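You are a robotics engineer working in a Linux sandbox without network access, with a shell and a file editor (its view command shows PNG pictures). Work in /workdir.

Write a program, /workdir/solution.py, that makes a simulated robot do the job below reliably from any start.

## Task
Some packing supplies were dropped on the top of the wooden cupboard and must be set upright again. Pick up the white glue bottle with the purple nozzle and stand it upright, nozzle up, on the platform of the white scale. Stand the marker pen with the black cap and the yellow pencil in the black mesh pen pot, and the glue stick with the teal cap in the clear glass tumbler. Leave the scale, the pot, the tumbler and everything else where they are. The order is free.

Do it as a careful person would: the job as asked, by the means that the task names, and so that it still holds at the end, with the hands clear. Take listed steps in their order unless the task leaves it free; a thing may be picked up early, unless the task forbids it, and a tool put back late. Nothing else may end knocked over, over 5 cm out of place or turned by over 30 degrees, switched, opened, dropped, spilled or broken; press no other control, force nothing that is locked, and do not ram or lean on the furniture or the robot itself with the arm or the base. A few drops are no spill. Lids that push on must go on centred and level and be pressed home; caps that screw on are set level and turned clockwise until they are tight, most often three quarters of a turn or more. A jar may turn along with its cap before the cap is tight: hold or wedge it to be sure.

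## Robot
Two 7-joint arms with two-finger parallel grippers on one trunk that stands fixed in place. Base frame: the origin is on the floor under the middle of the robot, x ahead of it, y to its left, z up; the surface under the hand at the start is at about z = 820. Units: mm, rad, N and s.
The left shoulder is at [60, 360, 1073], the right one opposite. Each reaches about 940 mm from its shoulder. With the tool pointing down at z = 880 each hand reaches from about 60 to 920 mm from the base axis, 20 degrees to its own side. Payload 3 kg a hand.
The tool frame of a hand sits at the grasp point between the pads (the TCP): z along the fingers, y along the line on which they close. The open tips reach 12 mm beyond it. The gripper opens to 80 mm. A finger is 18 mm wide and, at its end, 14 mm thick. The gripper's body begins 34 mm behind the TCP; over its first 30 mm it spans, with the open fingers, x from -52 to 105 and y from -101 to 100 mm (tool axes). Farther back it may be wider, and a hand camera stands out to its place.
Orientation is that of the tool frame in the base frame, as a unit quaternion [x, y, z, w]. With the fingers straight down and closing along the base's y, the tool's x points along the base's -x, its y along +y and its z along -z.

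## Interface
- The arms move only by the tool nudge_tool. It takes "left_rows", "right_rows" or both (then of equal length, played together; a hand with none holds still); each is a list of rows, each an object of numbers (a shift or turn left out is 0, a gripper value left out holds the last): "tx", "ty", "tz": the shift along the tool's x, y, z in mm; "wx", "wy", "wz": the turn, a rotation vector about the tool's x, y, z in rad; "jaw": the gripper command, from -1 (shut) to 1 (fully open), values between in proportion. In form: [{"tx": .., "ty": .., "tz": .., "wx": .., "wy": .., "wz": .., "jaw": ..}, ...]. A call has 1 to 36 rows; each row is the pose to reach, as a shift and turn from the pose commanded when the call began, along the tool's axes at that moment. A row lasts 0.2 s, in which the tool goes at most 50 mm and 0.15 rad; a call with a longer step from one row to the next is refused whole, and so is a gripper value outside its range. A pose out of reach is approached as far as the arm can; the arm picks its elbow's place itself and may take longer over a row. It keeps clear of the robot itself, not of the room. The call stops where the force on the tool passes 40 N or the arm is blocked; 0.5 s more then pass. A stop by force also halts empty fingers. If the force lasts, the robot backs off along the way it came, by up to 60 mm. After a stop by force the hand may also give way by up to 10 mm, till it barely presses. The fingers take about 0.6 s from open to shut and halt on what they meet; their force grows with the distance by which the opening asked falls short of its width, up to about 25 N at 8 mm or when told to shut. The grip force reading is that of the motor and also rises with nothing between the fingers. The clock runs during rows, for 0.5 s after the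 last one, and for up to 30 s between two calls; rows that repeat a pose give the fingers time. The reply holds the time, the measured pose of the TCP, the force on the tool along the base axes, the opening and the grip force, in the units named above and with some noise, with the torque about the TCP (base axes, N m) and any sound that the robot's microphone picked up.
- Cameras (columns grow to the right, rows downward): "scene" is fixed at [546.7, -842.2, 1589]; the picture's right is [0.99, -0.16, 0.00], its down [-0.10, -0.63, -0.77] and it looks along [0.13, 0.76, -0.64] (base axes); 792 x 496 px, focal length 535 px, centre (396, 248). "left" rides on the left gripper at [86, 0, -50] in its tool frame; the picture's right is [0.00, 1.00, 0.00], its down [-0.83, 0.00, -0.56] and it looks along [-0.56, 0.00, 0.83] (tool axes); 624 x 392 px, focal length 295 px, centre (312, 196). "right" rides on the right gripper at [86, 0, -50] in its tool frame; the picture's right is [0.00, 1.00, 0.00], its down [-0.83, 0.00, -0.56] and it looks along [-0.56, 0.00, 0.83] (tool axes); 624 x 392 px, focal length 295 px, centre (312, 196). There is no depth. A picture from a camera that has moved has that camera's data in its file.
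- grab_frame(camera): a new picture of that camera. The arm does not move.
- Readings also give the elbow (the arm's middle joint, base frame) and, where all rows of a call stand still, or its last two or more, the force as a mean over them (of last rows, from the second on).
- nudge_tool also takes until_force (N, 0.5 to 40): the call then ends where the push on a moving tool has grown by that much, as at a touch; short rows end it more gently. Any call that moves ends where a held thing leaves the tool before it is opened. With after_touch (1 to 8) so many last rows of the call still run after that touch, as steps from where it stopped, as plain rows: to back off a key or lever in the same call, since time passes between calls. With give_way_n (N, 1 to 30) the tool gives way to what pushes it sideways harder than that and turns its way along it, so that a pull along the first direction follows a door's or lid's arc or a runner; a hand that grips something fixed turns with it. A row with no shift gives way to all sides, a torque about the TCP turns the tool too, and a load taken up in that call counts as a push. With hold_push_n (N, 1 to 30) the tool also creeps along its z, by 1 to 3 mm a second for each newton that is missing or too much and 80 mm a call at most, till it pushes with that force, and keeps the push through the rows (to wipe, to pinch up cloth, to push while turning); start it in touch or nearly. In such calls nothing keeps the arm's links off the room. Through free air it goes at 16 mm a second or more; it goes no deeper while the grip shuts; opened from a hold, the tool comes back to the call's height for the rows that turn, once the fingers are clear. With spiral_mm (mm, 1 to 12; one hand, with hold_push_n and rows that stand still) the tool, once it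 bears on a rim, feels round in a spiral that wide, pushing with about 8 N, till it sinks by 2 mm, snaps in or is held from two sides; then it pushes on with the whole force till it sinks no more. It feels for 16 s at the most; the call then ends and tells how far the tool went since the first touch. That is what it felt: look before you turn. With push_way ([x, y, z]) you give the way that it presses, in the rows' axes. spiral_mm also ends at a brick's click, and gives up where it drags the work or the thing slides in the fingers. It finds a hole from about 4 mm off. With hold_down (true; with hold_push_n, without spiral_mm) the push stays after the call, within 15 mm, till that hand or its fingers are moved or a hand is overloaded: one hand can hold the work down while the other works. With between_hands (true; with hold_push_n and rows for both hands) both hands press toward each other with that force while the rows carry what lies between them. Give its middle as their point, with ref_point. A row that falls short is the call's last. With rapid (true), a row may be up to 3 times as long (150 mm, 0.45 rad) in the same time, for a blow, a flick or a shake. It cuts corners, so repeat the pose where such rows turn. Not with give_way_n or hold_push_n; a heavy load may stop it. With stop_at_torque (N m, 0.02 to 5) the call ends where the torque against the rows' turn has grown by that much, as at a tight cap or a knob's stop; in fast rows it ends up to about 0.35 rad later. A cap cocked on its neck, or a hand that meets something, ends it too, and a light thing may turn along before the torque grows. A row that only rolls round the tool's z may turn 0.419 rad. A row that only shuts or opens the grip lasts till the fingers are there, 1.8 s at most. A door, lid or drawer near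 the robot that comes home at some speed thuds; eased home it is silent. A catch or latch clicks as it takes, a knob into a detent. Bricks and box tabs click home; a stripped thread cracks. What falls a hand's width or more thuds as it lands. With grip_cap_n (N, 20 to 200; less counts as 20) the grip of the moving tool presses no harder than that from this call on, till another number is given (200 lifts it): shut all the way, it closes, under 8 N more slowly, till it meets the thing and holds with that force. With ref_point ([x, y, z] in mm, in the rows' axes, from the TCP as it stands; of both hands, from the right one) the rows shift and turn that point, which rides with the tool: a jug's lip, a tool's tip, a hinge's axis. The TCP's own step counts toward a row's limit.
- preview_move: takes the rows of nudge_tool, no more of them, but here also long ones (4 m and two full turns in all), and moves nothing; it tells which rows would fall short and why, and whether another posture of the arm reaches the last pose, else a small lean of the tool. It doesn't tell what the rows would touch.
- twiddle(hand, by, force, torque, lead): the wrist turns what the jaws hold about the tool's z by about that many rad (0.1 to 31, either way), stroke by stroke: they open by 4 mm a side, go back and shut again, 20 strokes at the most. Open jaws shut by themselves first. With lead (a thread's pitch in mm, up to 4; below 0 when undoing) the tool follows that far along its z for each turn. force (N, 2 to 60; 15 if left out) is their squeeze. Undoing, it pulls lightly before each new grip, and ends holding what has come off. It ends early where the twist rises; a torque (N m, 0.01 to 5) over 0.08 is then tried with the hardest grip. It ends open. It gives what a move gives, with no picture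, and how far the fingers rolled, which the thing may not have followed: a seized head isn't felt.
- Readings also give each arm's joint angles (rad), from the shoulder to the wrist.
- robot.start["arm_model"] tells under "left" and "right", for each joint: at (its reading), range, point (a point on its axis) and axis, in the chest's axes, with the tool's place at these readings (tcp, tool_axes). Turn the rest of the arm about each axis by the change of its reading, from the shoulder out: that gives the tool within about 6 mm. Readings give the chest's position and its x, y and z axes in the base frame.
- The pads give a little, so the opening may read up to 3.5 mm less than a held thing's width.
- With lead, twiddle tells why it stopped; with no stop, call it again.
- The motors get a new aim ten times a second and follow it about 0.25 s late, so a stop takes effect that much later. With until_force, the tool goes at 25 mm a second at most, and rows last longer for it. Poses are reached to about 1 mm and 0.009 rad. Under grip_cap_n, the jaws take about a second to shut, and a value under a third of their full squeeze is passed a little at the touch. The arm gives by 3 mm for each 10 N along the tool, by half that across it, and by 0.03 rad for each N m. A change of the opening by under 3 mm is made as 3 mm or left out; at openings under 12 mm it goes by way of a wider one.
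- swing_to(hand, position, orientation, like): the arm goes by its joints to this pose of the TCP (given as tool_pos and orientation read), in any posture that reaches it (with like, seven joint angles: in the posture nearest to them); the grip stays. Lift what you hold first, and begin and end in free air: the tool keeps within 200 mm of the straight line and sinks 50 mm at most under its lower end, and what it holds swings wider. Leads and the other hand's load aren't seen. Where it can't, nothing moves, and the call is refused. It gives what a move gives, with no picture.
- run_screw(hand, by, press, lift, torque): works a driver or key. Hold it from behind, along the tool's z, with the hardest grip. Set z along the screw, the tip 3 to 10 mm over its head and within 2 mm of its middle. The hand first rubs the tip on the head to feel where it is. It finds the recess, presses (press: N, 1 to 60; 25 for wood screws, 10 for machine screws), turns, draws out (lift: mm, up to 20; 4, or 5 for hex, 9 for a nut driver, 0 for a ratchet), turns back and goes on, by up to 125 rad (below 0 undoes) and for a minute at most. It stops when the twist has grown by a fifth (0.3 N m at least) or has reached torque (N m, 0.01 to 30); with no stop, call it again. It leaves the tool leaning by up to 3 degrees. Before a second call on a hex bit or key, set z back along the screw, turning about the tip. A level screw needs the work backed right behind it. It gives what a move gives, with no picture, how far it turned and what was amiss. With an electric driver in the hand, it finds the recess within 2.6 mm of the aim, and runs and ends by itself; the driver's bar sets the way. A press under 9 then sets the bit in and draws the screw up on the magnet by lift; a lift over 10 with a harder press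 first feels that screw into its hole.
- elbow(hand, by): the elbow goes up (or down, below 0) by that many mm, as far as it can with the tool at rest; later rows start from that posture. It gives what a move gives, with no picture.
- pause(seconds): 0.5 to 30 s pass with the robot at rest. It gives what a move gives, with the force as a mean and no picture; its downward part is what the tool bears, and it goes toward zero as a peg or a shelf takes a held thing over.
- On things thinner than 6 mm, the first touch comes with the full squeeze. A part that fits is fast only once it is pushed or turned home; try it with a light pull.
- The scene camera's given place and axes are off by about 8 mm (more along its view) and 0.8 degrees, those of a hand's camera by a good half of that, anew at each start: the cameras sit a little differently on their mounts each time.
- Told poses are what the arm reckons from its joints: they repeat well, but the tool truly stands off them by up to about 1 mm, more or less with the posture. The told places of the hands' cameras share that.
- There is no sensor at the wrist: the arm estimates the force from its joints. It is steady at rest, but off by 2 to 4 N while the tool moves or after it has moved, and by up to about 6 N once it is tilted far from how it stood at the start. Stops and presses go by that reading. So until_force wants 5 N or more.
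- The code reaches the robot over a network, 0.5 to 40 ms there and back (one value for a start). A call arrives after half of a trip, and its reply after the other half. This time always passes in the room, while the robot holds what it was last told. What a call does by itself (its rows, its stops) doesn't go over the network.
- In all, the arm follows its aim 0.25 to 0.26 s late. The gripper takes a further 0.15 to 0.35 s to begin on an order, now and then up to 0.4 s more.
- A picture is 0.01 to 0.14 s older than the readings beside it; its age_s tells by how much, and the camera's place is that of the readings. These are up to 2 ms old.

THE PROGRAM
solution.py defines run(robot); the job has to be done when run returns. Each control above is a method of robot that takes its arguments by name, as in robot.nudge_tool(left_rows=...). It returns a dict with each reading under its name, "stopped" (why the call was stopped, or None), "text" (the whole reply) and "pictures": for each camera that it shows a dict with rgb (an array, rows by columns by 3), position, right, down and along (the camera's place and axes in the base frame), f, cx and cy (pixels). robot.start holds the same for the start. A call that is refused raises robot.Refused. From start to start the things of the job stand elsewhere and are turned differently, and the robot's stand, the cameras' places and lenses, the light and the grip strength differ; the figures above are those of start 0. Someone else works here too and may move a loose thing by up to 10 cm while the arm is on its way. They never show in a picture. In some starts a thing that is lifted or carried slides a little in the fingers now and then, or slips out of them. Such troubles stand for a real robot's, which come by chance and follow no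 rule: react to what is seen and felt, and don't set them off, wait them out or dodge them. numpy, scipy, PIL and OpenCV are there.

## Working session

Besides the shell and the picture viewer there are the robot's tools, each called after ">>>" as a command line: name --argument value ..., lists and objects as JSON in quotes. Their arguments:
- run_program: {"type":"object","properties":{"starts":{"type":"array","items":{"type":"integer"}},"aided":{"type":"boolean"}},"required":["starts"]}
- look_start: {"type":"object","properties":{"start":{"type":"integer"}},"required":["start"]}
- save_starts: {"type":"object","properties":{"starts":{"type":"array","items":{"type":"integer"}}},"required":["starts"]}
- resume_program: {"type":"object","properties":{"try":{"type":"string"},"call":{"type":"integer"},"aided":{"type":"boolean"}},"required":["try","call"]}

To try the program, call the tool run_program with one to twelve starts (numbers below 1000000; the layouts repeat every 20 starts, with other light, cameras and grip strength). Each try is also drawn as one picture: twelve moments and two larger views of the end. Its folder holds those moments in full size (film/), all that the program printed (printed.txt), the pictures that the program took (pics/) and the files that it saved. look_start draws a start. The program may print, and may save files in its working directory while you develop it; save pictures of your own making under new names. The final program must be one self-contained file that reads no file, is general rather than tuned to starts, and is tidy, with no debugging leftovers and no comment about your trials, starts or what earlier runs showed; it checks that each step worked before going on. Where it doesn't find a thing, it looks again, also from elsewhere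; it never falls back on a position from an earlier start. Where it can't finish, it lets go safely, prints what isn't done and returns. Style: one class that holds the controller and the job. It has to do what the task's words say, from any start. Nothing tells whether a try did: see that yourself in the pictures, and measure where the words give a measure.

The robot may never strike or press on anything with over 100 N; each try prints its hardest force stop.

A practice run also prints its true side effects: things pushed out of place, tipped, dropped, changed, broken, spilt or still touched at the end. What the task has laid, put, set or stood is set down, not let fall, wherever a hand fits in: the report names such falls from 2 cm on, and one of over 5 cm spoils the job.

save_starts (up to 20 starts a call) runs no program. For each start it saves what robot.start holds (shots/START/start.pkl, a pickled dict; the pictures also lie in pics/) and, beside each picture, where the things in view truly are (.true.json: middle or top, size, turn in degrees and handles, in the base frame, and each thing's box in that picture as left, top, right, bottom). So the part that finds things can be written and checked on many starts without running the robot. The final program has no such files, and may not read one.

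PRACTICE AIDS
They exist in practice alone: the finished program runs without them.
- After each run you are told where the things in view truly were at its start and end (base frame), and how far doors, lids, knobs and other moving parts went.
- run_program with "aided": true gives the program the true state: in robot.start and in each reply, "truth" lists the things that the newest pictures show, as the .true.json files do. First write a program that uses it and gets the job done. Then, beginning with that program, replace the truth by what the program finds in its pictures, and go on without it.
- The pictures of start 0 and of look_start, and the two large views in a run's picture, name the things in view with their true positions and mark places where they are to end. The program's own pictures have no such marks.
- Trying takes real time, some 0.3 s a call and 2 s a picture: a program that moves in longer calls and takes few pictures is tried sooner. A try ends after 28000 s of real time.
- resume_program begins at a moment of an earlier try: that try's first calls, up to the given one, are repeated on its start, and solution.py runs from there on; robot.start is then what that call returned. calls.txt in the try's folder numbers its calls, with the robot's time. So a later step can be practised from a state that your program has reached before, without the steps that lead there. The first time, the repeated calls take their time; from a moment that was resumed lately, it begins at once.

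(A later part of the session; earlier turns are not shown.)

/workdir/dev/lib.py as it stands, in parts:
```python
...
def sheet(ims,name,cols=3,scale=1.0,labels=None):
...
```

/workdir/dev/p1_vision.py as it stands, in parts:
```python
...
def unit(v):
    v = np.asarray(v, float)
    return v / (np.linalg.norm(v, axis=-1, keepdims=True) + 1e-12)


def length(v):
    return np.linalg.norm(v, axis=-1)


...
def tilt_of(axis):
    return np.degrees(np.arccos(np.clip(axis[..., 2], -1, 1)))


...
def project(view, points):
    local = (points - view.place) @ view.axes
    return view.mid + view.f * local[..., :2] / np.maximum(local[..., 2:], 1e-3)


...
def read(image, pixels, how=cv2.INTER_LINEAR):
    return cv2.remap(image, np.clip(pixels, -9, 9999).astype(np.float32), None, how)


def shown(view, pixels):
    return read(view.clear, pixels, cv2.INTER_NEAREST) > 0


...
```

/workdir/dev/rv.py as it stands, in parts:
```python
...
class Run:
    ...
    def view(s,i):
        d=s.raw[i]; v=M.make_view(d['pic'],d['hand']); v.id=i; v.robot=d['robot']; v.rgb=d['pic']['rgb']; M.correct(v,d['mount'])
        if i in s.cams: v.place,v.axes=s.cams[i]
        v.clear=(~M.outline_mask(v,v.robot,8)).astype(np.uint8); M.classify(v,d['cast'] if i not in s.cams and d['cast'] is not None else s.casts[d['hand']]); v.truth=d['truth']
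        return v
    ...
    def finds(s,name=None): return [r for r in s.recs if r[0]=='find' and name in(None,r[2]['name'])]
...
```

```bash
cd /workdir/dev; cat p2_plan.py
```

```text
# ---------------------------------------------------------------- the robot's body

# Balls (x, y, z, radius) in the tool frame; a finger's y counts outward from the face of its pad.
FINGER = np.array([(x, y, 10.5, 1) for x in (-8, 8) for y in (1, 13)]
                  + [(-2, 7, 4.5, 7), (2, 7, 4.5, 7), (-5, 11, -4, 4), (5, 11, -4, 4),
                     (0, 10, -8, 9.5), (0, 13, -18, 11.5), (0, 15, -29, 12)], float)
PALM = np.array([(0, y, -56, 25) for y in np.linspace(-78, 78, 7)] + [(0, y, -82, 29) for y in (-75, -38, 38, 75)]
                + [(x, y, -47, 14) for x in (-7, 7) for y in (-88, 88)]
                + [(-40, y, z, 17) for y in (-6, 6) for z in (-52, -70)]
                + [(91, 0, -65, 24), (62, 0, -78, 13), (40, 0, -86, 13), (0, -95, -105, 22),
                   (-42, 42, -130, 36), (0, 0, -120, 48), (0, 0, -165, 58), (0, 0, -220, 75)], float)
# Balls along the arm: between which two joints, how far along, radius.
LINKS = np.array([(1, 2, 0.6, 90), (2, 3, 0.5, 100), (3, 4, 0.25, 90), (3, 4, 0.5, 85), (3, 4, 0.75, 90),
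                  (4, 5, 0, 95)])
FINGERS = np.arange(2 * len(FINGER) + len(PALM)) < 2 * len(FINGER)
WRIST = 207.0
RESTING_JOINTS = np.array([0.0, -0.3, 0.0, 1.6, 0.0, 1.6, -0.8])
JOINT_CARE = np.array([1.0, 1.0, 1.5, 0.3, 0.7, 0.5, 0.1])
SEEDS = RESTING_JOINTS + np.array([(0, 0, 0, 0, q5, 0, q7) for q5 in (-1, 1) for q7 in (-1.5, 1.5)])
SPOKES = unit(np.delete(np.stack(combinations(*[(-1, 0, 1)] * 3), -1), 13, 0))


def hand_balls(width):
    """The balls of both fingers at this opening, then those of the rest of the hand."""
    finger = FINGER + np.multiply.outer(np.asarray(width)[..., None] / 2, (0, 1, 0, 0))
    return np.concatenate([finger, finger * (1, -1, 1, 1), np.broadcast_to(PALM, finger.shape[:-2] + PALM.shape)], -2)


def placed(pose, balls):
    middles = moved(pose, balls[..., :3])
    return np.concatenate([middles, np.broadcast_to(balls[..., 3:], middles.shape[:-1] + (1,))], -1)


def link_balls(joints):
    a, b = (joints[..., LINKS[:, k].astype(int), :] for k in (0, 1))
    middles = a + (b - a) * LINKS[:, 2:3]
    return np.concatenate([middles, np.broadcast_to(LINKS[:, 3:], middles.shape[:-1] + (1,))], -1)


def skin(balls):
    """Points on these balls."""
    return (balls[:, None, :3] + balls[:, None, 3:] * SPOKES).reshape(-1, 3)


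def make_arm(model, chest, camera):
    axes, tool = unit(model["axis"]), np.array(model["tool_axes"], float)
    cross = np.array([np.cross(np.eye(3), axis) for axis in axes])
    low, high = np.array(model["range"], float).T
    return Record(at=np.array(model["at"], float), low=low, high=high, points=np.array(model["point"]) + chest,
                  axes=axes, cross=cross, camera=camera, tool=frame(np.array(model["tcp"]) + chest, tool[2], tool[0]))


def forward(arm, postures):
    """The tool's poses, the joints' places and the joints' axes for rows of joint angles."""
    angles = postures - arm.at
    turns = np.eye(3) + np.sin(angles)[..., None, None] * arm.cross
    turns += (1 - np.cos(angles))[..., None, None] * (arm.cross @ arm.cross)
    pose, points, axes = np.tile(np.eye(4), (len(postures), 1, 1)), [], []
    spin, shift = np.tile(np.eye(3), (len(postures), 1, 1)), 0
    for j in range(7):
        points.append(spin @ arm.points[j] + shift)
        axes.append(spin @ arm.axes[j])
        spin = spin @ turns[:, j]
        shift = points[j] - spin @ arm.points[j]
    pose[:, :3, :3], pose[:, :3, 3] = spin, shift
    return pose @ arm.tool, np.stack(points, 1), np.stack(axes, 1)


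def jacobian(tools, points, axes):
    return np.swapaxes(np.concatenate([np.cross(axes, tools[:, None, :3, 3] - points) / 300, axes], -1), 1, 2)


def solve(arm, goals, postures, steps=30, relax=True):
    """Postures near the given ones that put the tool at the goals, and which of them do.

    With relax the spare freedom takes the joints away from their stops; else they move as little as they can."""
    for step in range(steps + 1):
        tools, points, axes = forward(arm, postures)
        spin = Rotation.from_matrix(goals[:, :3, :3] @ np.swapaxes(tools[:, :3, :3], 1, 2)).as_rotvec()
        miss = np.hstack([(goals - tools)[:, :3, 3] / 300, spin])
        if step == steps:
            return postures, length(miss) < 0.004
        slope, drift = jacobian(tools, points, axes), np.zeros_like(postures)
        if relax and step < steps - 4:
            drift = 0.1 * JOINT_CARE * (RESTING_JOINTS - postures) + 0.5 * (
                np.maximum(arm.low + 0.7 - postures, 0) - np.maximum(postures - arm.high + 0.7, 0))
        miss = miss * np.minimum(1, 0.6 / (length(miss) + 1e-9))[:, None] - (slope @ drift[..., None])[..., 0]
        pull = np.linalg.solve(slope @ np.swapaxes(slope, 1, 2) + 0.002 * np.eye(6), miss[..., None])
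        postures = np.clip(postures + drift + (pull * slope).sum(1), arm.low + 0.05, arm.high - 0.05)


def strain(arm, postures):
    """The cost of postures; it grows near the joints' stops and where the arm loses a direction of motion."""
    slope = jacobian(*forward(arm, postures))
    mobility = np.sqrt(np.abs(np.linalg.eigvalsh(slope @ np.swapaxes(slope, 1, 2))[:, 0]))
    margin = np.minimum(postures - arm.low, arm.high - postures)
    cost = (np.maximum(0.55 - margin, 0) ** 2).sum(1) * 30 + np.maximum(0.25 - mobility, 0) ** 2 * 150
    cost += 0.2 * (JOINT_CARE * (postures - RESTING_JOINTS) ** 2).sum(1)
    return np.where((margin.min(1) > 0.17) & (mobility > 0.06) & (postures[:, 3] > 0.6), cost, np.inf)


def reach_cost(arm, tools):
    """A quick guess at how hard these poses are to reach."""
    far = length(tools[..., :3, 3] - WRIST * tools[..., :3, 2] - arm.points[0])
    return np.where((far < 795) & (tools[..., 2, 2] < 0.12), np.maximum(far - 690, 0) ** 2 / 2500, np.inf)


def best_postures(world, hand, tools):
    """For each pose of the tool the best posture found and its cost."""
    arm, now = world.arms[hand], world.postures[hand]
    seeds = np.vstack([SEEDS, now])
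    postures, fits = solve(arm, np.repeat(tools, len(seeds), 0), np.tile(seeds, (len(tools), 1)))
    cost = np.full(len(postures), np.inf)
    gap = clearance(world, link_balls(forward(arm, postures[fits])[1]))
    cost[fits] = strain(arm, postures[fits]) + tightness(gap) + 0.25 * length(postures[fits] - now)
    best = cost.reshape(-1, len(seeds)).argmin(1) + len(seeds) * np.arange(len(tools))
    return postures[best], cost[best]


# ---------------------------------------------------------------- keeping clear

def thing_gap(shape, pose, points):
    """About how far points lie outside a shape."""
    x, y, along = np.moveaxis((points - pose[:3, 3]) @ pose[:3, :3], -1, 0)
    radius = np.hypot(x, y) + 1e-6
    skin_at = radius / (np.hypot(x / half_width(shape, along), y / half_width(shape, along, 2)) + 1e-9)
    side, end = radius - np.minimum(skin_at, half_width(shape, along)), np.abs(along) - shape.half
    return np.minimum(np.maximum(side, end), 0) + np.hypot(np.maximum(side, 0), np.maximum(end, 0))


def clearance(world, balls, touching=False):
    """How far each set of balls stays from everything. Those marked as touching may touch the top or the scale."""
    points, radius = balls[..., :3], balls[..., 3]
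    x, y, height = points[..., 0], points[..., 1], points[..., 2] - world.z
    cells = [(x - ROOM_X[0]) / CELL, (y - ROOM_Y[0]) / CELL, height / CELL - 0.5]
    gap = ndimage.map_coordinates(world.clutter, cells, order=1, mode="nearest")
    gap = np.hypot(gap, np.maximum(ROOM_X[0] - x, 0) + np.maximum(height - world.clutter.shape[2] * CELL, 0))
    gap = gap - world.caution
    gap = np.minimum(gap, np.minimum(world.x[1] + 4 - x, np.minimum(y - world.y[0], world.y[1] - y) + 200))
    support = np.maximum(height, world.x[0] - 40 - x)
    for name, pose in world.poses.items():
        if name in SHAPES:
            gap = np.minimum(gap, thing_gap(SHAPES[name], pose, points))
        elif name in CUPS:
            ring = np.hypot(x - pose[0, 3], y - pose[1, 3]) - CUPS[name].radius
            gap = np.minimum(gap, np.hypot(ring, np.maximum(height - CUPS[name].height, 0)) - 2)
        else:
            beside = np.abs((points - pose[:3, 3]) @ pose[:3, :2]) - SCALE.half
            support = np.minimum(support, np.maximum(beside.max(-1), height - SCALE.height))
    if world.other is not None and gap.size:
        apart = cdist(points.reshape(-1, 3), world.other[:, :3]) - world.other[:, 3]
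        gap = np.minimum(gap, apart.min(1).reshape(gap.shape) - 15)
    support = np.where(touching & (support - radius > -0.8), np.inf, support)
    return (np.minimum(gap, support) - radius).min(-1)


def tightness(gap):
    """The cost of passing things by that gap."""
    return np.where(gap > 1, 8 * np.exp(-np.abs(gap) / 5) + 2 * np.exp(-np.abs(gap) / 25), np.inf)


def without(world, name):
    return Record(**{**vars(world), "poses": {n: pose for n, pose in world.poses.items() if n != name}})


def swing_is_safe(world, arm, start, end, load, carrying):
    postures = np.linspace(start, end, 6 + int(25 * np.abs(end - start).max()))
    tools, joints, _ = forward(arm, postures)
    balls, path = np.concatenate([placed(tools, load), link_balls(joints)], 1), tools[:, :3, 3]
    gap, gone = clearance(world, balls), np.r_[0, length(np.diff(balls[:, :len(load), :3], axis=0)).mean(1).cumsum()]
    need = np.minimum(np.minimum(gap[0] + 0.1 * gone, gap[-1] + 0.1 * (gone[-1] - gone)) - 3, 35)
    front = min(world.x[0] + 70, path[0, 0] - 10, path[-1, 0] - 10) if carrying else 350
    return ((gap > need).all() and length(path - np.linspace(path[0], path[-1], len(path))).max() < 140
            and path[:, 2].min() > path[[0, -1], 2].min() - 30 and path[:, 0].min() > front)


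def route(world, hand, goal, load, carrying, spread):
    """Postures by which an arm can swing to the goal posture, or None."""
    arm, start, random = world.arms[hand], world.postures[hand], np.random.default_rng(0)
    if swing_is_safe(world, arm, start, goal, load, carrying):
        return [goal]
    nodes = start + (goal - start) * np.clip(random.uniform(-0.2, 1.2, (1500, 1)), 0, 1)
    nodes += random.normal(size=nodes.shape) * random.uniform(0.05, spread, (len(nodes), 1))
    tools, joints, _ = forward(arm, nodes)
    good = clearance(world, np.concatenate([placed(tools, load), link_balls(joints)], 1)) > 40
    good &= (np.minimum(nodes - arm.low, arm.high - nodes).min(1) > 0.2) & (nodes[:, 3] > 0.6)
    good &= tools[:, 0, 3] > (world.x[0] + 70 if carrying else 400)
    good &= tools[:, 2, 3] < world.z + (330 if carrying else 550)
    nodes = np.vstack([start, goal, nodes[good][:120]])
    effort, passed = cdist(nodes, nodes) ** 1.2 + 0.5, {}
    effort[0, 1] = np.inf
    for _ in range(700):
        before, path = dijkstra(effort, indices=0, return_predecessors=True)[1], [1]
        if before[1] < 0:
            return None
        while path[0] != 0:
            path.insert(0, before[path[0]])
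        for a, b in zip(path, path[1:]):
            if (a, b) not in passed:
                passed[a, b] = swing_is_safe(world, arm, nodes[a], nodes[b], load, carrying)
            if not passed[a, b]:
                effort[a, b] = np.inf
                break
        else:
            return list(nodes[path[1:]])
    return None


def vantages(world, hand, wish, targets, load):
    """Postures, best first, from which a hand's camera sees the targets from near the wished place."""
    arm, places = world.arms[hand], wish + np.vstack([np.zeros(3)] + [SPOKES * far for far in (50, 110, 190)])
    sights = targets + np.linspace(0.1, 0.9, 17)[:, None, None, None] * (places[:, None] - targets)
    sights = np.concatenate([sights, np.zeros(sights.shape[:-1] + (1,))], -1)
    hidden = (clearance(world, np.moveaxis(sights, 0, 2)) < 0).mean(1)
    cameras = frame(places[:, None], (targets.mean(0) - places)[:, None], heading(np.arange(5, 360, 30)))
    cameras[..., :3, :3] = cameras[..., :3, :3] @ turn([-0.15, 0, 0])
    tools = (cameras @ np.linalg.inv(arm.camera)).reshape(-1, 4, 4)
    cost = np.repeat(length(places - wish) / 50 + 6 * hidden, cameras.shape[1]) + reach_cost(arm, tools)
    cost += tightness(clearance(world, placed(tools, load)) - 38) + np.where(tools[:, 0, 3] > 400, 0, np.inf)
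    order = [k for k in np.argsort(cost)[:90] if np.isfinite(cost[k])]
    if not order:
        return []
    postures, effort = best_postures(world, hand, tools[order])
    effort += cost[order] + 0.5 * length(postures - world.postures[hand])
    return [postures[k] for k in np.argsort(effort)[:4] if np.isfinite(effort[k])]


# ---------------------------------------------------------------- grasps and moves

def make_grasps(name):
    """Ways to hold a thing: the tool's pose in the thing's frame, the width held and a cost."""
    shape, grasps = SHAPES[name], []
    for along, roll, bite, cost in HOLDS[name]:
        width = 2 * length(heading(roll)[:2] * (half_width(shape, along), half_width(shape, along, 2)))
        for slant, side in zip(*combinations(SLANTS, (1, -1))):
            out, back = heading(roll + 90), heading(roll + 90, slant)
            depth = max(11.5 * (back @ out) + 9 * abs(back[2]) - bite, 0)
            pose = frame(along * UP + depth * out, -back, side * np.cross(heading(roll), back))
            balls = placed(pose, hand_balls([width + 12, width]))
            gap = thing_gap(shape, np.eye(4), balls[..., :3]) - balls[..., 3]
            if gap[0].min() > 1.5 and gap[1].min() > -1.5:
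                grasps.append(Record(pose=pose, width=width, cost=cost))
    return grasps


def rolled(shape, pose):
    """The poses that a shape can't be told from."""
    angles = np.arange(0, 360, 15 if shape.round else 180)
    if shape.round:
        pose = frame(pose[:3, 3], pose[:3, 2], np.cross(UP, pose[:3, 2]) + (1e-6, 0, 0))
    return pose @ frame(np.zeros(3), UP, heading(angles))


def thing_balls(shape):
    along = np.linspace(-1, 1, 13) * shape.half
    along = np.clip(along, half_width(shape, -shape.half, 2) - shape.half, shape.half - half_width(shape, shape.half, 2))
    wide, thick = half_width(shape, along), half_width(shape, along, 2)
    return np.vstack([np.stack([side * (wide - thick), 0 * along, along, thick], 1) for side in (1, -1)[shape.round:]])


def way_free(world, name, pose):
    """The short first shift by which a thing best comes free of its neighbours."""
    sides = np.vstack([np.zeros(3), 6 * heading(np.arange(0, 360, 45)), 12 * heading(np.arange(0, 360, 45))])
    steps = sides[:, None] + np.array([15, 35, 60, 90])[:, None] * UP
    gap = clearance(world, placed(shifted(pose, steps), thing_balls(SHAPES[name])), True).min(1)
    return sides[np.argmax(np.minimum(gap, 7) - 0.2 * length(sides))] + 15 * UP


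def along_way(poses, ways):
    """Poses all along ways that each consist of two shifts from a pose."""
    steps = np.concatenate([np.linspace(0, ways[:, 0], 3)[:-1], np.linspace(ways[:, 0], ways[:, 1], 6)])
    return shifted(poses, steps)


def rate_strokes(world, hand, name, options, rise):
    """Completes options for taking (rise None) or setting down a thing with their ways in and out and their cost."""
    arm, each, taking = world.arms[hand], np.arange(len(options)), rise is None
    tools, things = (np.array([getattr(option, key) for option in options]) for key in ("tool", "thing"))
    widths, back = np.array([option.grasp.width for option in options]), -tools[:, :3, 2]

    def rate(way, balls):
        gaps = clearance(world, placed(along_way(tools, way), balls), FINGERS)
        return tightness(gaps.min(0)) + 0.5 * tightness(gaps[-1] - 12)

    empty = np.stack([45 * back, HOVER * back if taking else 70 * back + 55 * UP], 1)
    plays = np.array([13, 7] if taking else [13, 7, 4.5])[:, None]
    openings = np.minimum(widths + 2 * plays, 80)
    opened = np.array([rate(empty, hand_balls(opening)) for opening in openings]) + 6 / plays
    first = np.broadcast_to(way_free(world, name, things[0]) if taking else 15 * UP, back.shape)
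    ends = [LIFT * UP, LIFT * unit(UP + 3 * back)] if taking else [(rise - 15) * UP]
    ways = np.array([np.stack([first, first + end], 1) for end in ends])
    loaded = np.array([rate(way, hand_balls(widths)) for way in ways])
    if taking:
        gaps = [clearance(world, placed(along_way(things, way)[2:], thing_balls(SHAPES[name]))).min(0) for way in ways]
        loaded[1] += 1 + 0.5 * np.maximum(np.minimum(gaps[0], 10) - gaps[1], 0) ** 2
    opening, full = openings[opened.argmin(0), each], ways[loaded.argmin(0), each]
    postures, cost = best_postures(world, hand, tools)
    cost += opened.min(0) + 0.5 * loaded.min(0)
    for way in (full, empty) if taking else (empty, full):
        entry = postures
        for poses in along_way(tools, way)[2:]:
            entry, fits = solve(arm, poses, entry, 3, relax=False)
            cost += np.where(fits & (clearance(world, link_balls(forward(arm, entry)[1])) > 0), 0, np.inf)
        cost += 0.3 * strain(arm, entry)
    for k, option in enumerate(options):
        option.cost += cost[k]
        option.opening, option.empty, option.loaded, option.entry = opening[k], empty[k], full[k], entry[k]


def options_for(world, hand, name, groups, grasps, rise=None, bias=0.0, tries=3, most=350):
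    """For each group of poses of a thing and each grasp: the best way to take it (rise None) or set it down there."""
    world, found = without(world, name), {}
    if not len(groups) or not grasps:
        return found
    tools = groups[:, None] @ np.array([grasp.pose for grasp in grasps])[:, None]
    least = np.array([grasp.width + (12 if rise is None else 9) for grasp in grasps])[:, None]
    least = np.broadcast_to(least, tools.shape[:3])
    plain = bias + 0.5 * np.array([grasp.cost for grasp in grasps])[:, None] + (tilt_of(-tools[..., :3, 2]) / 70) ** 4
    tips = tools[..., 2, 3] + 11.5 * tools[..., 2, 2] - (np.abs(tools[..., 2, :2]) * np.stack([9 + 0 * least, least / 2 + 13], -1)).sum(-1)
    short = np.maximum(world.z - tips, 0)
    if rise:
        tools, plain = shifted(tools, short[..., None] * UP), plain + short
    rough = np.where(short > (10 if rise else 1), np.inf, plain + reach_cost(world.arms[hand], tools))
    for back in (0, 70):
        live = np.isfinite(rough)
        poses = shifted(tools[live], back * (UP if rise else -tools[live][:, :3, 2]))
        rough[live] += tightness(clearance(world, placed(poses, hand_balls(least[live])), FINGERS))
    ranked = np.argsort(rough, -1)[..., :tries]
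    picks = sorted((rough[s, g, k] + 1.5 * rank, s, g, k) for (s, g, rank), k in np.ndenumerate(ranked))
    options = [Record(hand=hand, key=(s, g), grasp=grasps[g], thing=groups[s, k], tool=tools[s, g, k], cost=plain[s, g, k])
               for cost, s, g, k in picks[:most] if np.isfinite(cost)]
    if options:
        rate_strokes(world, hand, name, options, rise)
    for option in sorted(options, key=lambda option: -option.cost):
        if np.isfinite(option.cost):
            found[option.key] = option
    return found


def goal_poses(world, name):
    """Poses in which a thing may be let go at its home, their costs, and from how high it has to come down."""
    shape, home = SHAPES[name], world.poses[HOMES[name]]
    if HOMES[name] not in CUPS:
        return on_pan(world, home, np.arange(0, 360, 10)), 0.0, SETTING
    cup, pen = CUPS[HOMES[name]], HOMES[name] == "pen pot"
    offsets = np.vstack([np.zeros(3)] + [far * heading(np.arange(0, 360, 60)) for far in ((10, 21) if pen else (10,))])
    which, spin, lean = combinations(range(len(offsets)), np.arange(0, 360, 15), (8, 17) if pen else (0,))
    axes = heading(spin - 90, lean)
    middles = home[:3, 3] + offsets[which] + axes * (shape.half - 0.5 * cup.height)
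    poses, rise = resting(shape, frame(middles, axes, heading(spin)), world.z + cup.floor), cup.height + 30
    way = shifted(poses[:, None], np.linspace(0, rise, 12)[:, None] * UP)
    gap = clearance(without(world, name), placed(way, thing_balls(shape)), True).min(1)
    return poses[gap > 3], 2 * tightness(gap[gap > 3] - 2), rise


def spare_poses(world, name):
    """Groups of poses on the free part of the top where a thing can wait for another grasp, and their costs."""
    shape, others, front = SHAPES[name], without(world, name), world.x[0]
    spots = level_grid(world.z, 20, (front + 70, front + 300), (-460, 461)).reshape(-1, 3)
    headroom = clearance(others, np.c_[spots + 60 * UP, np.zeros(len(spots))][:, None], True)
    merit = np.minimum(headroom, 110) - 0.08 * np.abs(spots[:, 1]) - 0.1 * np.abs(spots[:, 0] - front - 160)
    aims = [(heading(a), heading(a + 90)) for a in range(0, 360, 30)]
    if HOMES[name] != "pen pot":
        aims += [(UP, heading(a)) for a in range(0, 1 if shape.round else 180, 45)]
    chosen = []
    for axis, across in aims:
        poses = resting(shape, frame(spots, axis, across), world.z)
        balls = placed(poses, thing_balls(shape))
        room = np.minimum(clearance(without(others, "scale"), balls, True), balls[..., 0].min(1) - front - 35)
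        room[clearance(others, balls + (0, 0, 12, 12), True) < 0] = 0
        left = np.where(room > 15, merit + np.minimum(room, 50), -np.inf)
        for _ in range(14 if axis[2] and shape.round else 7):
            if np.isfinite(left.max()):
                chosen.append(poses[left.argmax()])
                left = np.where(length(spots - spots[left.argmax()]) < 75, -np.inf, left)
    costs = [5.0 * (name == "glue stick" and pose[2, 2] < 0.5) for pose in chosen]
    return np.array([rolled(shape, pose) for pose in chosen]), np.reshape(costs, (-1, 1, 1))


def cheapest(options, count=40):
    """The best of these options, their grasps and their costs."""
    best = sorted(options.values(), key=lambda option: option.cost)[:count]
    return best, [option.grasp for option in best], np.array([option.cost for option in best])[:, None]


def plan_move(world, name):
    """The next move for a thing, or None: how to take it, whether it then goes home, and how to set it down."""
    poses, bias, rise = goal_poses(world, name)
    takes, ends, plans = {}, {}, []
    for hand in HANDS:
        takes[hand] = options_for(world, hand, name, rolled(SHAPES[name], world.poses[name])[None], GRASPS[name], tries=6)
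        ends[hand] = options_for(world, hand, name, poses[None], GRASPS[name], rise, bias, tries=8)
        taken, grasps, costs = cheapest(takes[hand])
        puts = options_for(world, hand, name, poses[None], grasps, rise, costs + bias, tries=8)
        plans += [Record(cost=put.cost, take=taken[g], home=True, put=put) for (_, g), put in puts.items()]
    easiest = sum(min((o.cost for hand in HANDS for o in side[hand].values()), default=0) for side in (takes, ends))
    if min((plan.cost for plan in plans), default=np.inf) > easiest + DETOUR:
        spare, waiting = spare_poses(world, name)
        onward = np.full(len(spare), 99.0)
        for hand in HANDS:
            _, grasps, costs = cheapest(ends[hand])
            for (s, _), take in options_for(world, hand, name, spare, grasps, None, costs, 2).items():
                onward[s] = min(onward[s], take.cost)
        for hand in HANDS:
            taken, grasps, costs = cheapest(takes[hand])
            puts = options_for(world, hand, name, spare, grasps, SETTING, costs + waiting + onward[:, None, None], 2)
            plans += [Record(cost=put.cost + DETOUR / 2, take=taken[g], home=False, put=put) for (_, g), put in puts.items()]
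    return min(plans, key=lambda plan: plan.cost, default=None)


GRASPS = {name: make_grasps(name) for name in SHAPES}
```

```bash
cd /workdir/dev; cat t11.py; cat t12.py; cat rv.py; cat t10.py; cat lg.py; ls ../runs
```

```text
"""replay the in-hand fits"""
from rv import *
import time
E=[]
for run in sys.argv[1:]:
  R=Run(run)
  for r in R.recs:
    if r[0]!='grip': continue
    d=r[2]; h=d['held']; V=[R.view(i) for i in d['ids']]; t=V[-1].truth.get(NAMES[h.name]); P0=d['tool']@np.linalg.inv(h.grasp.pose)
    P,q=M.fit_held(M.SHAPES[h.name],P0,d['tool'],V); e0=P0[:3,3]-t['centre']; e=P[:3,3]-t['centre']; a=np.degrees(np.arccos(min(1,P[:3,2]@P0[:3,2])))
    E.append((np.linalg.norm(e0),np.linalg.norm(e),q))
    if E[-1][1]>4 or q<.5 or a>4: print(run[4:],r[1],h.name[-6:],d['ids'],f'e0 {e0} -> {e} q{q:.2f} {a:.0f}deg')
E=np.array(E); print(len(E),np.median(E,0))
"""overlay in-hand fits: t12.py RUN:n ..."""
from rv import *
ims=[];L=[]
for a in sys.argv[1:]:
    run,n=a.split(':'); R=Run(run); d=[r for r in R.recs if r[0]=='grip' and r[1]==int(n)][0][2]; h=d['held']; V=[R.view(i) for i in d['ids']]
    P0=d['tool']@np.linalg.inv(h.grasp.pose); P,q=M.fit_held(M.SHAPES[h.name],P0,d['tool'],V)
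    for v in V: ims.append(draw(v,[(h.name,P,(0,255,0))])); L.append(f'{n} {v.id} {q:.2f}')
sheet(ims,'a',3,1.0,L)
"""load a run's records: R=load('007_start1'); R.view(id) ; draw overlays"""
import pickle,sys,glob,numpy as np,cv2,sol as M
from lib import sheet
from scipy.spatial.transform import Rotation as Rot
np.set_printoptions(precision=1,suppress=True,linewidth=200)
NAMES={'glue stick':'glue stick','glue bottle':'craft glue bottle','marker':'marker pen','pencil':'pencil','scale':'kitchen scale','pen pot':'pen pot','tumbler':'tumbler'}
class Run:
    def __init__(s,name):
        d=sorted(glob.glob('/workdir/runs/'+name+'*'))[0]; f=open(d+'/views.pkl','rb'); s.recs=[]; s.raw={}
        while True:
            try: r=pickle.load(f)
            except EOFError: break
            if r[0]=='view': s.raw[r[1]]=r[2]
            else: s.recs.append(r)
        c=[r for r in s.recs if r[0]=='clutter']
        s.cams=c[-1][2]['cams'] if c else {}; s.casts=c[-1][2]['casts'] if c else None; s.cl=c
    def view(s,i):
        d=s.raw[i]; v=M.make_view(d['pic'],d['hand']); v.id=i; v.robot=d['robot']; v.rgb=d['pic']['rgb']; M.correct(v,d['mount'])
        if i in s.cams: v.place,v.axes=s.cams[i]
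        v.clear=(~M.outline_mask(v,v.robot,8)).astype(np.uint8); M.classify(v,d['cast'] if i not in s.cams and d['cast'] is not None else s.casts[d['hand']]); v.truth=d['truth']
        return v
    def world(s,rec):
        w=rec[2]['world']; w.caution=getattr(w,'caution',4.); c=[r for r in s.cl if r[1]<=rec[1]][-1][2]
        held=np.unpackbits(c['held'])[:np.prod(c['shape'])].reshape(c['shape'])>0
        w.clutter=M.ndimage.distance_transform_edt(~held,M.CELL).astype(np.float32); return w
    def finds(s,name=None): return [r for r in s.recs if r[0]=='find' and name in(None,r[2]['name'])]
def draw(v,items,zoom=1,crop=None):
    im=v.rgb.copy(); im[v.clear==0]=im[v.clear==0]*0.6+np.array([60,0,0]); im=cv2.resize(im,None,fx=zoom,fy=zoom,interpolation=cv2.INTER_CUBIC)
    for name,P,col in items:
        pts=M.edge_points(M.SHAPES[name],P,v)[0] if name in M.SHAPES else M.solid(name,P)
        for p in M.project(v,pts):
            if np.abs(p).max()<3000: cv2.circle(im,tuple(np.rint((p+.5)*zoom-.5).astype(int)),1,col,-1)
    return im
if __name__=='__main__':
    R=Run(sys.argv[1]); ids=[int(a) for a in sys.argv[2].split(',')]; ims=[]
    for i in ids:
        v=R.view(i); it=[(r[2]['name'],r[2]['result'][0],(0,255,0)) for r in R.finds() if i in r[2]['ids'] and len(r[2]['ids'])<5]
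        it+=[(r[2]['held'].name,r[2]['tool']@np.linalg.inv(r[2]['held'].grasp.pose),(255,255,0)) for r in R.recs if r[0]=='grip' and i in r[2]['ids']]
        ims.append(draw(v,it))
    sheet(ims,'a',2 if len(ims)<5 else 3,1.0 if len(ims)<5 else .85,ids)
"""replay the finds of a run with the present code: t10.py RUN [name]"""
from rv import *
import time
R=Run(sys.argv[1]); C={}
for r in R.finds():
    d=r[2]; n=d['name']
    if n not in M.SHAPES or len(d['ids'])>6 or (len(sys.argv)>2 and sys.argv[2] not in n): continue
    V=[R.view(i) for i in d['ids']]; t=V[-1].truth.get(NAMES[n]); W=d['world']
    if d['held']: V=[M.hiding(v,[M.solid(*d['held'])]) for v in V]
    if len(sys.argv)>3: W.poses.pop(n,None)
    P,q=M.find(W,n,V,d['x'],d['y']); P0,q0=d['result']
    print(r[1],n[-6:],d['ids'],'known' if n in W.poses else '', f'was q{q0:.2f} t{M.tilt_of(P0[:3,2]):.0f} e{np.linalg.norm(P0[:3,3]-t["centre"]):.0f} | now q{q:.2f} t{M.tilt_of(P[:3,2]):.0f} e{np.linalg.norm(P[:3,3]-t["centre"]):.0f} true t{t["tilt"]} deep{int(M.shows_depth(V,P[:3,3]))}')
"""compact log: lg.py RUN [from [to]] ; hides good finds unless -a"""
import sys,re,glob
a=[x for x in sys.argv[1:] if x!='-a']; lo=int(a[1]) if len(a)>1 else 0; hi=int(a[2]) if len(a)>2 else 1e9
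for l in open(sorted(glob.glob('/workdir/runs/'+a[0]+'*'))[0]+'/log.txt'):
    l=l.rstrip(); m=re.match(r'\s*(\d+) ',l)
    if m and not lo<=int(m[1])<=hi: continue
    if '-a' not in sys.argv:
        e=re.search(r'err\[([^\]]*)\]',l); q=re.search(r' q(\d\.\d+)',l)
        if e and max(abs(float(x)) for x in e[1].split())<4.5:
            if ' find ' in l and float(q[1])>(0.25 if 'pot' in l else .18 if 'tumbler' in l else .6): continue
            if ' grip ' in l and 'ok=True' in l and float(re.search(r'([\d.]+)deg',l)[1])<4: continue
        if any(w in l for w in(' room z','take -> True','lower -> True',' put HOME',' put stage')): continue
        if 'changed by as much' in l: l=l[:10]+' touch '+l[l.index(' F['):]
    l=re.sub(r'\(\d+\.\ds\)','',l); l=re.sub(r'\[ +','[',l); l=re.sub(r'(\d)\.( |\])',r'\1\2',l); l=re.sub(r'(\d\d\d)\.\d',r'\1',l); l=re.sub(' +',' ',l).replace('glue ','')
    print(l[:190])
002_start0
003_start0
004_start0
005_start20
005_start21
005_start22
005_start23
005_start24
005_start25
005_start26
005_start27
005_start28
005_start29
006_start30
006_start31
006_start32
006_start33
006_start34
006_start35
006_start36
006_start37
006_start38
006_start39
007_start1
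008_start1
008_start16
009_start1
009_start16
010_start1
010_start10
010_start16
010_start8
```

```bash
cd /workdir/dev; time python t11.py 010_start16 010_start10 010_start1 010_start8 2>&1 | tail -90
```

```text
start16 100 bottle [32] e0 [ 0.4 -2.1  2.3] -> [ 0.8 -5.7  1.8] q0.57 7deg
start16 172 bottle [49] e0 [ 0.3  2.7 -0.5] -> [0.2 0.7 4.9] q0.56 5deg
start16 211 marker [60] e0 [-2.1 -1.9  1. ] -> [-1.8 -2.8  0.8] q0.34 0deg
start16 280 pencil [77] e0 [-0.5  0.7  2. ] -> [-4.9 -0.2  2.5] q0.23 0deg
start16 292 pencil [80, 81] e0 [ 0.2 -3.2  0.9] -> [ 0.6 -1.1  5.7] q0.35 0deg
start16 344  stick [93] e0 [-6.  -2.2  6.9] -> [-6.8 -0.3 -2.3] q0.64 2deg
start10 56 bottle [19] e0 [0.2 1.  3.9] -> [-0.1  2.5  4.1] q0.46 1deg
start10 64 bottle [20, 21] e0 [ 1.   4.5 27.5] -> [-0.8 -1.9  0.2] q0.47 33deg
start10 88 bottle [26] e0 [-0.3 15.7 39.8] -> [ 0.3 -2.1  0.9] q0.48 52deg
start10 112 bottle [31] e0 [ 0.3 -1.3  0.8] -> [0.2 1.3 1.1] q0.44 2deg
start10 124 bottle [34, 35] e0 [-0.1  0.7  0.7] -> [-1.   0.5  0.3] q0.50 1deg
start10 164  stick [45, 46] e0 [ 9.3 -0.5 -2.7] -> [-0.5  1.2 -1.7] q0.70 18deg
start10 170  stick [47, 48] e0 [ 9.  -0.3 -2.6] -> [ 9.7 -2.1 -3.2] q0.76 1deg
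start10 190  stick [53] e0 [1.7 0.5 0.8] -> [-0.1  0.8  1.1] q0.49 0deg
start10 326 pencil [91] e0 [ 0.8 -0.3  1.9] -> [-2.5 -0.1  1. ] q0.36 0deg
start10 331 pencil [92, 93] e0 [ 0.4 20.9 22.4] -> [ 0.5 19.7 22.6] q0.41 0deg
start1 251 pencil [72] e0 [-1.9 -0.1  1.4] -> [-8.1 -0.4  1.5] q0.88 0deg
start8 176 bottle [54] e0 [-0.   0.6  1.5] -> [-1.5  0.1  2.8] q0.66 5deg
start8 224 bottle [67, 68] e0 [ 0.4 -2.9  1.6] -> [ 0.6 -2.9  3. ] q0.70 1deg
start8 318 pencil [87] e0 [1.4 0.2 0.9] -> [4.3 0.1 0.6] q0.94 0deg
start8 412 bottle [115, 116] e0 [-0.6 -2.1 -2.4] -> [-0.9 -2.5 -0.5] q0.71 5deg
90 [2.4 2.3 0.7]
real	0m18.353s
user	0m18.040s
sys	0m0.412s
```

```bash
cd /workdir/dev; cat > t6.py <<'E'
from rv import *
ims=[]
for run,ids in (('010_start10',[45,46,47,48,92,93]),):
    R=Run(run)
    for i in ids: ims.append(R.view(i).rgb)
sheet(ims,'a',3,1.0)
E
python t6.py; python lg.py 010_start10 150 175 -a;  python lg.py 010_start10 318 345 -a
```

```text
152 288s grip v[41, 42] ok=True q0.68 moved[-0.6 0.8 -0.2] 0.4deg tilt0 err[-2.6 1.6 -0.1] tt4 w24.4 
152 288s put stage l s39 phi26 w24/50 g0.0 [t26 camv c1.4] @[606 -140 869] 
155 296s stop[nudge_tool] hand): the force on the tool changed by as much as was asked; the commanded pose now lies on the row's line, as far along as the tool got F[0.8, 0.1, -0.3] z908
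158 297s grip v[43, 44] ok=True q0.79 moved[11.4 -3.7 0.3] 15.4deg tilt15 err[9.2 -2.4 0.3] tt4 w24.4 
158 297s lower -> False dz0.8
159 299s put stage l s40 phi11 w24/50 g0.0 [t11 camv c1.3] @[606 -140 869] 
164 302s grip v[45, 46] ok=True q0.68 moved[-0.7 -0 -0.1] 0.5deg tilt1 err[8.7 -0.5 -2.7] tt19 w24.4 
164 302s put stage l s40 phi11 w24/50 g0.0 [t11 camv c1.3] @[606 -140 869] 
167 310s stop[nudge_tool] hand): the force on the tool changed by as much as was asked; the commanded pose now lies on the row's line, as far along as the tool got F[1.5, 0.3, 1.3] z908
170 311s grip v[47, 48] ok=True q0.75 moved[0.3 -1.7 -0.1] 2.1deg tilt2 err[9.3 -2 -2.8] tt20 w24.4 
170 311s lower -> True dz-0.8
171 311s TRUE stick moved [65 -11 -38] to [663, -151, 833] tilt 90
175 316s find stick v[49, 50] q0.85 [662 -150 832] t90 err[-0.5 0.7 -0.1] tt90 
175 316s PLAN stick c4: l s5 phi105 w24/50 g0.0 [t15 camv c8.1] @[662 -150 832] -> stage l s5 phi105 w24/50 g0.0 [t15 camv c37.7] @[666 160 832] 
318 570s find pencil v[90] q0.94 [718 40.5 824] t90 err[0.9 0.5 0.5] tt1 
321 577s stop[nudge_tool] hand): the force on the tool changed by as much as was asked; the commanded pose now lies on the row's line, as far along as the tool got F[0.2, 0.2, 0.6] z834
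324 580s INHAND [-33.5 0.4 20 ] w5.6 g22.9 z958
326 587s grip v[91] ok=True q0.85 moved[-0.4 0.1 33.2] 44.1deg tilt134 err[0.4 -0.2 35.1] tt19 w5.6 
326 587s take -> True w5.6 F[0.2, -0.9, -0.7]
326 587s put stage r s43 phi121 w8/34 g0.0 [t31 cam^ c4.4] @[626 -60 824] 
327 587s INHAND [-34.6 0.9 15.5] w5.6 g22.8 z875
331 595s grip v[92, 93] ok=True q0.79 moved[0.1 -17.5 -26.1] 35.9deg tilt54 err[0.6 3.4 -3.7] tt43 w5.6 
331 595s put stage r s42 phi85 w8/34 g0.0 [t5 camv c3.3] @[626 -60 824] 
337 603s grip v[94, 95] ok=True q0.79 moved[-0.5 -6.2 2.6] 1.8deg tilt88 err[-0.4 -0.1 1.7] tt20 w5.6 
337 603s put stage r s36 phi83 w8/34 g0.0 [t7 camv c2.8] @[626 -60 824] 
340 610s stop[nudge_tool] hand): the force on the tool changed by as much as was asked; the commanded pose now lies on the row's line, as far along as the tool got F[-1.2, -0.1, -0.5] z836
343 611s grip v[96, 97] ok=True q0.78 moved[-0.6 0.3 0.6] 0.9deg tilt91 err[-1.3 0.2 2 ] tt20 w5.6 
343 611s lower -> True dz1.8
```

View /workdir/view/a.png

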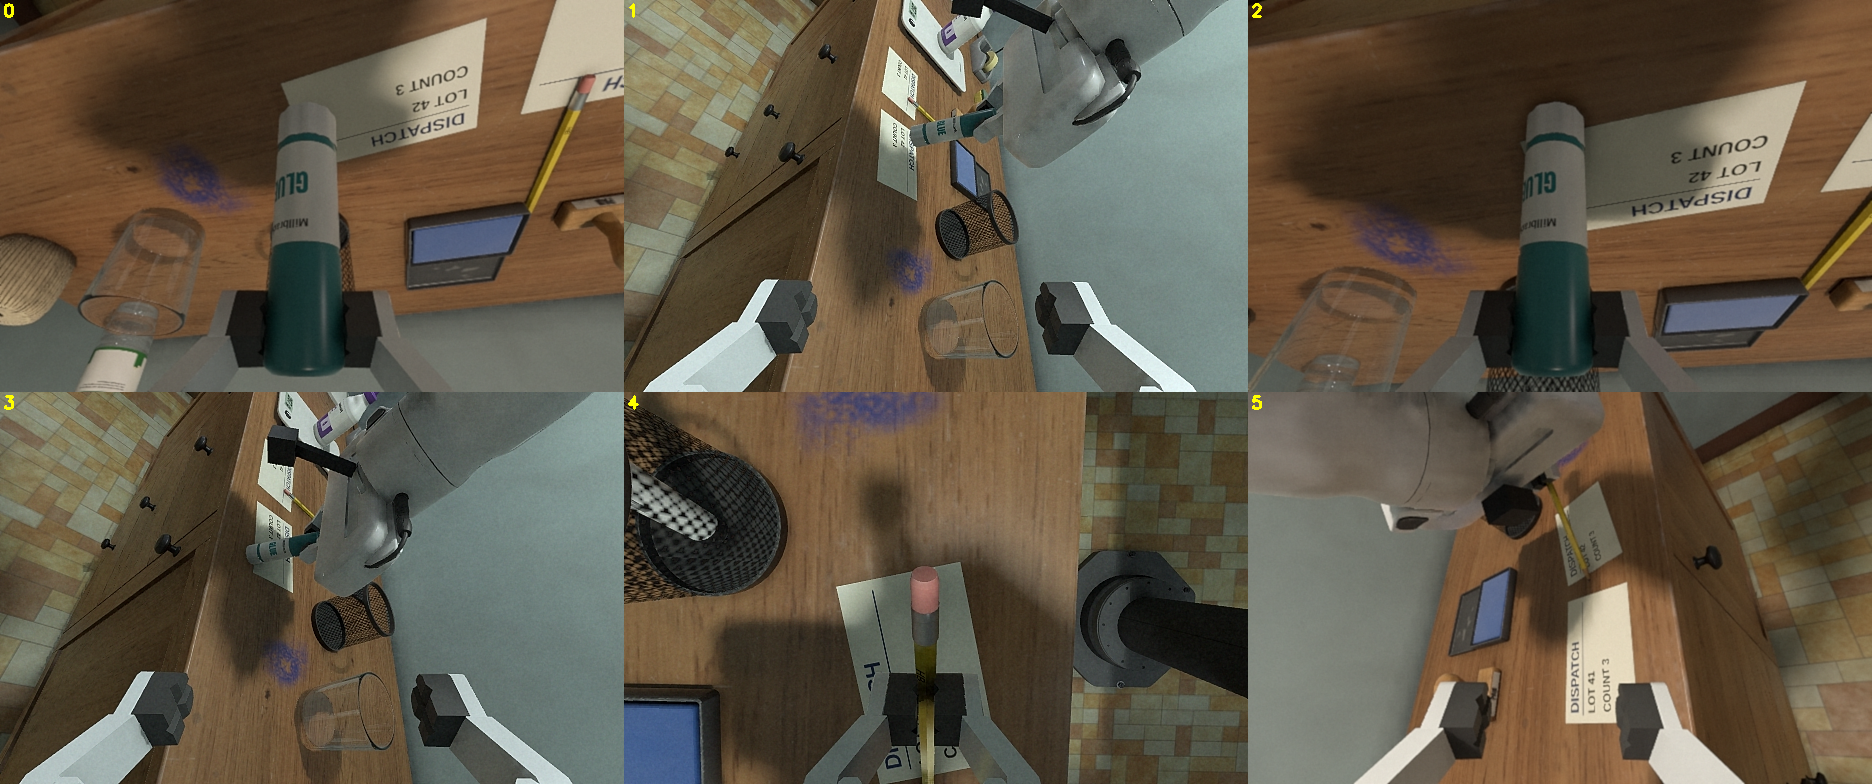

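```bash
cd /workdir/dev; cat > t6.py <<'E'
from rv import *
S=np.arange(-52,22,1.0); T=[]
for run in ('010_start10','010_start1','010_start8','010_start16'):
    R=Run(run)
    for r in R.finds('glue stick'):
        d=r[2]; P,q=d['result']
        if q<.8 or len(d['ids'])>2 or abs(M.tilt_of(P[:3,2])-90)>3: continue
        v=R.view(d['ids'][0])
        if M.length(v.place-P[:3,3])>230: continue
        ax=P[:3,2]; up=M.unit(v.place-P[:3,3]); up=M.unit(up-ax*(up@ax)); side=np.cross(ax,up)
        pts=np.array([[P[:3,3]+s*ax+12.2*(np.cos(a)*up+np.sin(a)*side) for s in S] for a in np.linspace(-.8,.8,9)])
        at=M.project(v,pts); 
        if M.shown(v,at).mean()<.9: continue
        t=M.read(v.tones,at); T.append(np.c_[t[...,M.TEAL].mean(0),t[...,M.LIGHT].mean(0)])
T=np.array(T); print(len(T))
for s,a,b in zip(S,T[...,0].mean(0),T[...,1].mean(0)): print(f'{s:.0f}:{a:.2f}/{b:.1f}',end=' ')
E
python t6.py
```

```text
5
-52:0.00/4.5 -51:0.00/4.5 -50:0.00/4.5 -49:0.00/4.5 -48:0.00/4.6 -47:0.00/4.8 -46:0.00/4.9 -45:0.00/4.9 -44:0.00/4.9 -43:0.00/4.9 -42:0.00/4.9 -41:0.00/4.9 -40:0.00/4.9 -39:0.00/4.9 -38:0.00/4.9 -37:0.00/4.9 -36:0.00/4.9 -35:0.00/4.9 -34:0.00/4.9 -33:0.00/4.9 -32:0.23/4.7 -31:0.75/4.5 -30:0.94/4.4 -29:0.70/4.5 -28:0.39/4.7 -27:0.02/4.9 -26:0.00/5.0 -25:0.00/5.0 -24:0.00/5.0 -23:0.00/5.0 -22:0.00/5.0 -21:0.00/5.0 -20:0.00/4.9 -19:0.00/4.9 -18:0.00/4.9 -17:0.00/4.9 -16:0.00/4.9 -15:0.00/4.9 -14:0.00/4.9 -13:0.00/4.9 -12:0.00/4.9 -11:0.00/4.9 -10:0.00/4.9 -9:0.00/4.9 -8:0.00/4.9 -7:0.00/4.9 -6:0.00/4.9 -5:0.00/4.9 -4:0.00/4.9 -3:0.00/4.9 -2:0.00/4.9 -1:0.00/4.9 0:0.00/4.9 1:0.00/4.9 2:0.00/4.9 3:0.00/4.9 4:0.00/4.9 5:0.00/4.9 6:0.00/4.9 7:0.00/4.9 8:0.00/5.0 9:0.00/5.0 10:0.00/4.9 11:0.09/4.9 12:0.58/4.6 13:0.84/4.5 14:0.96/4.4 15:0.97/4.5 16:0.98/4.5 17:0.97/4.5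 18:0.97/4.5 19:0.97/4.5 20:0.97/4.5 21:0.97/4.5 
```

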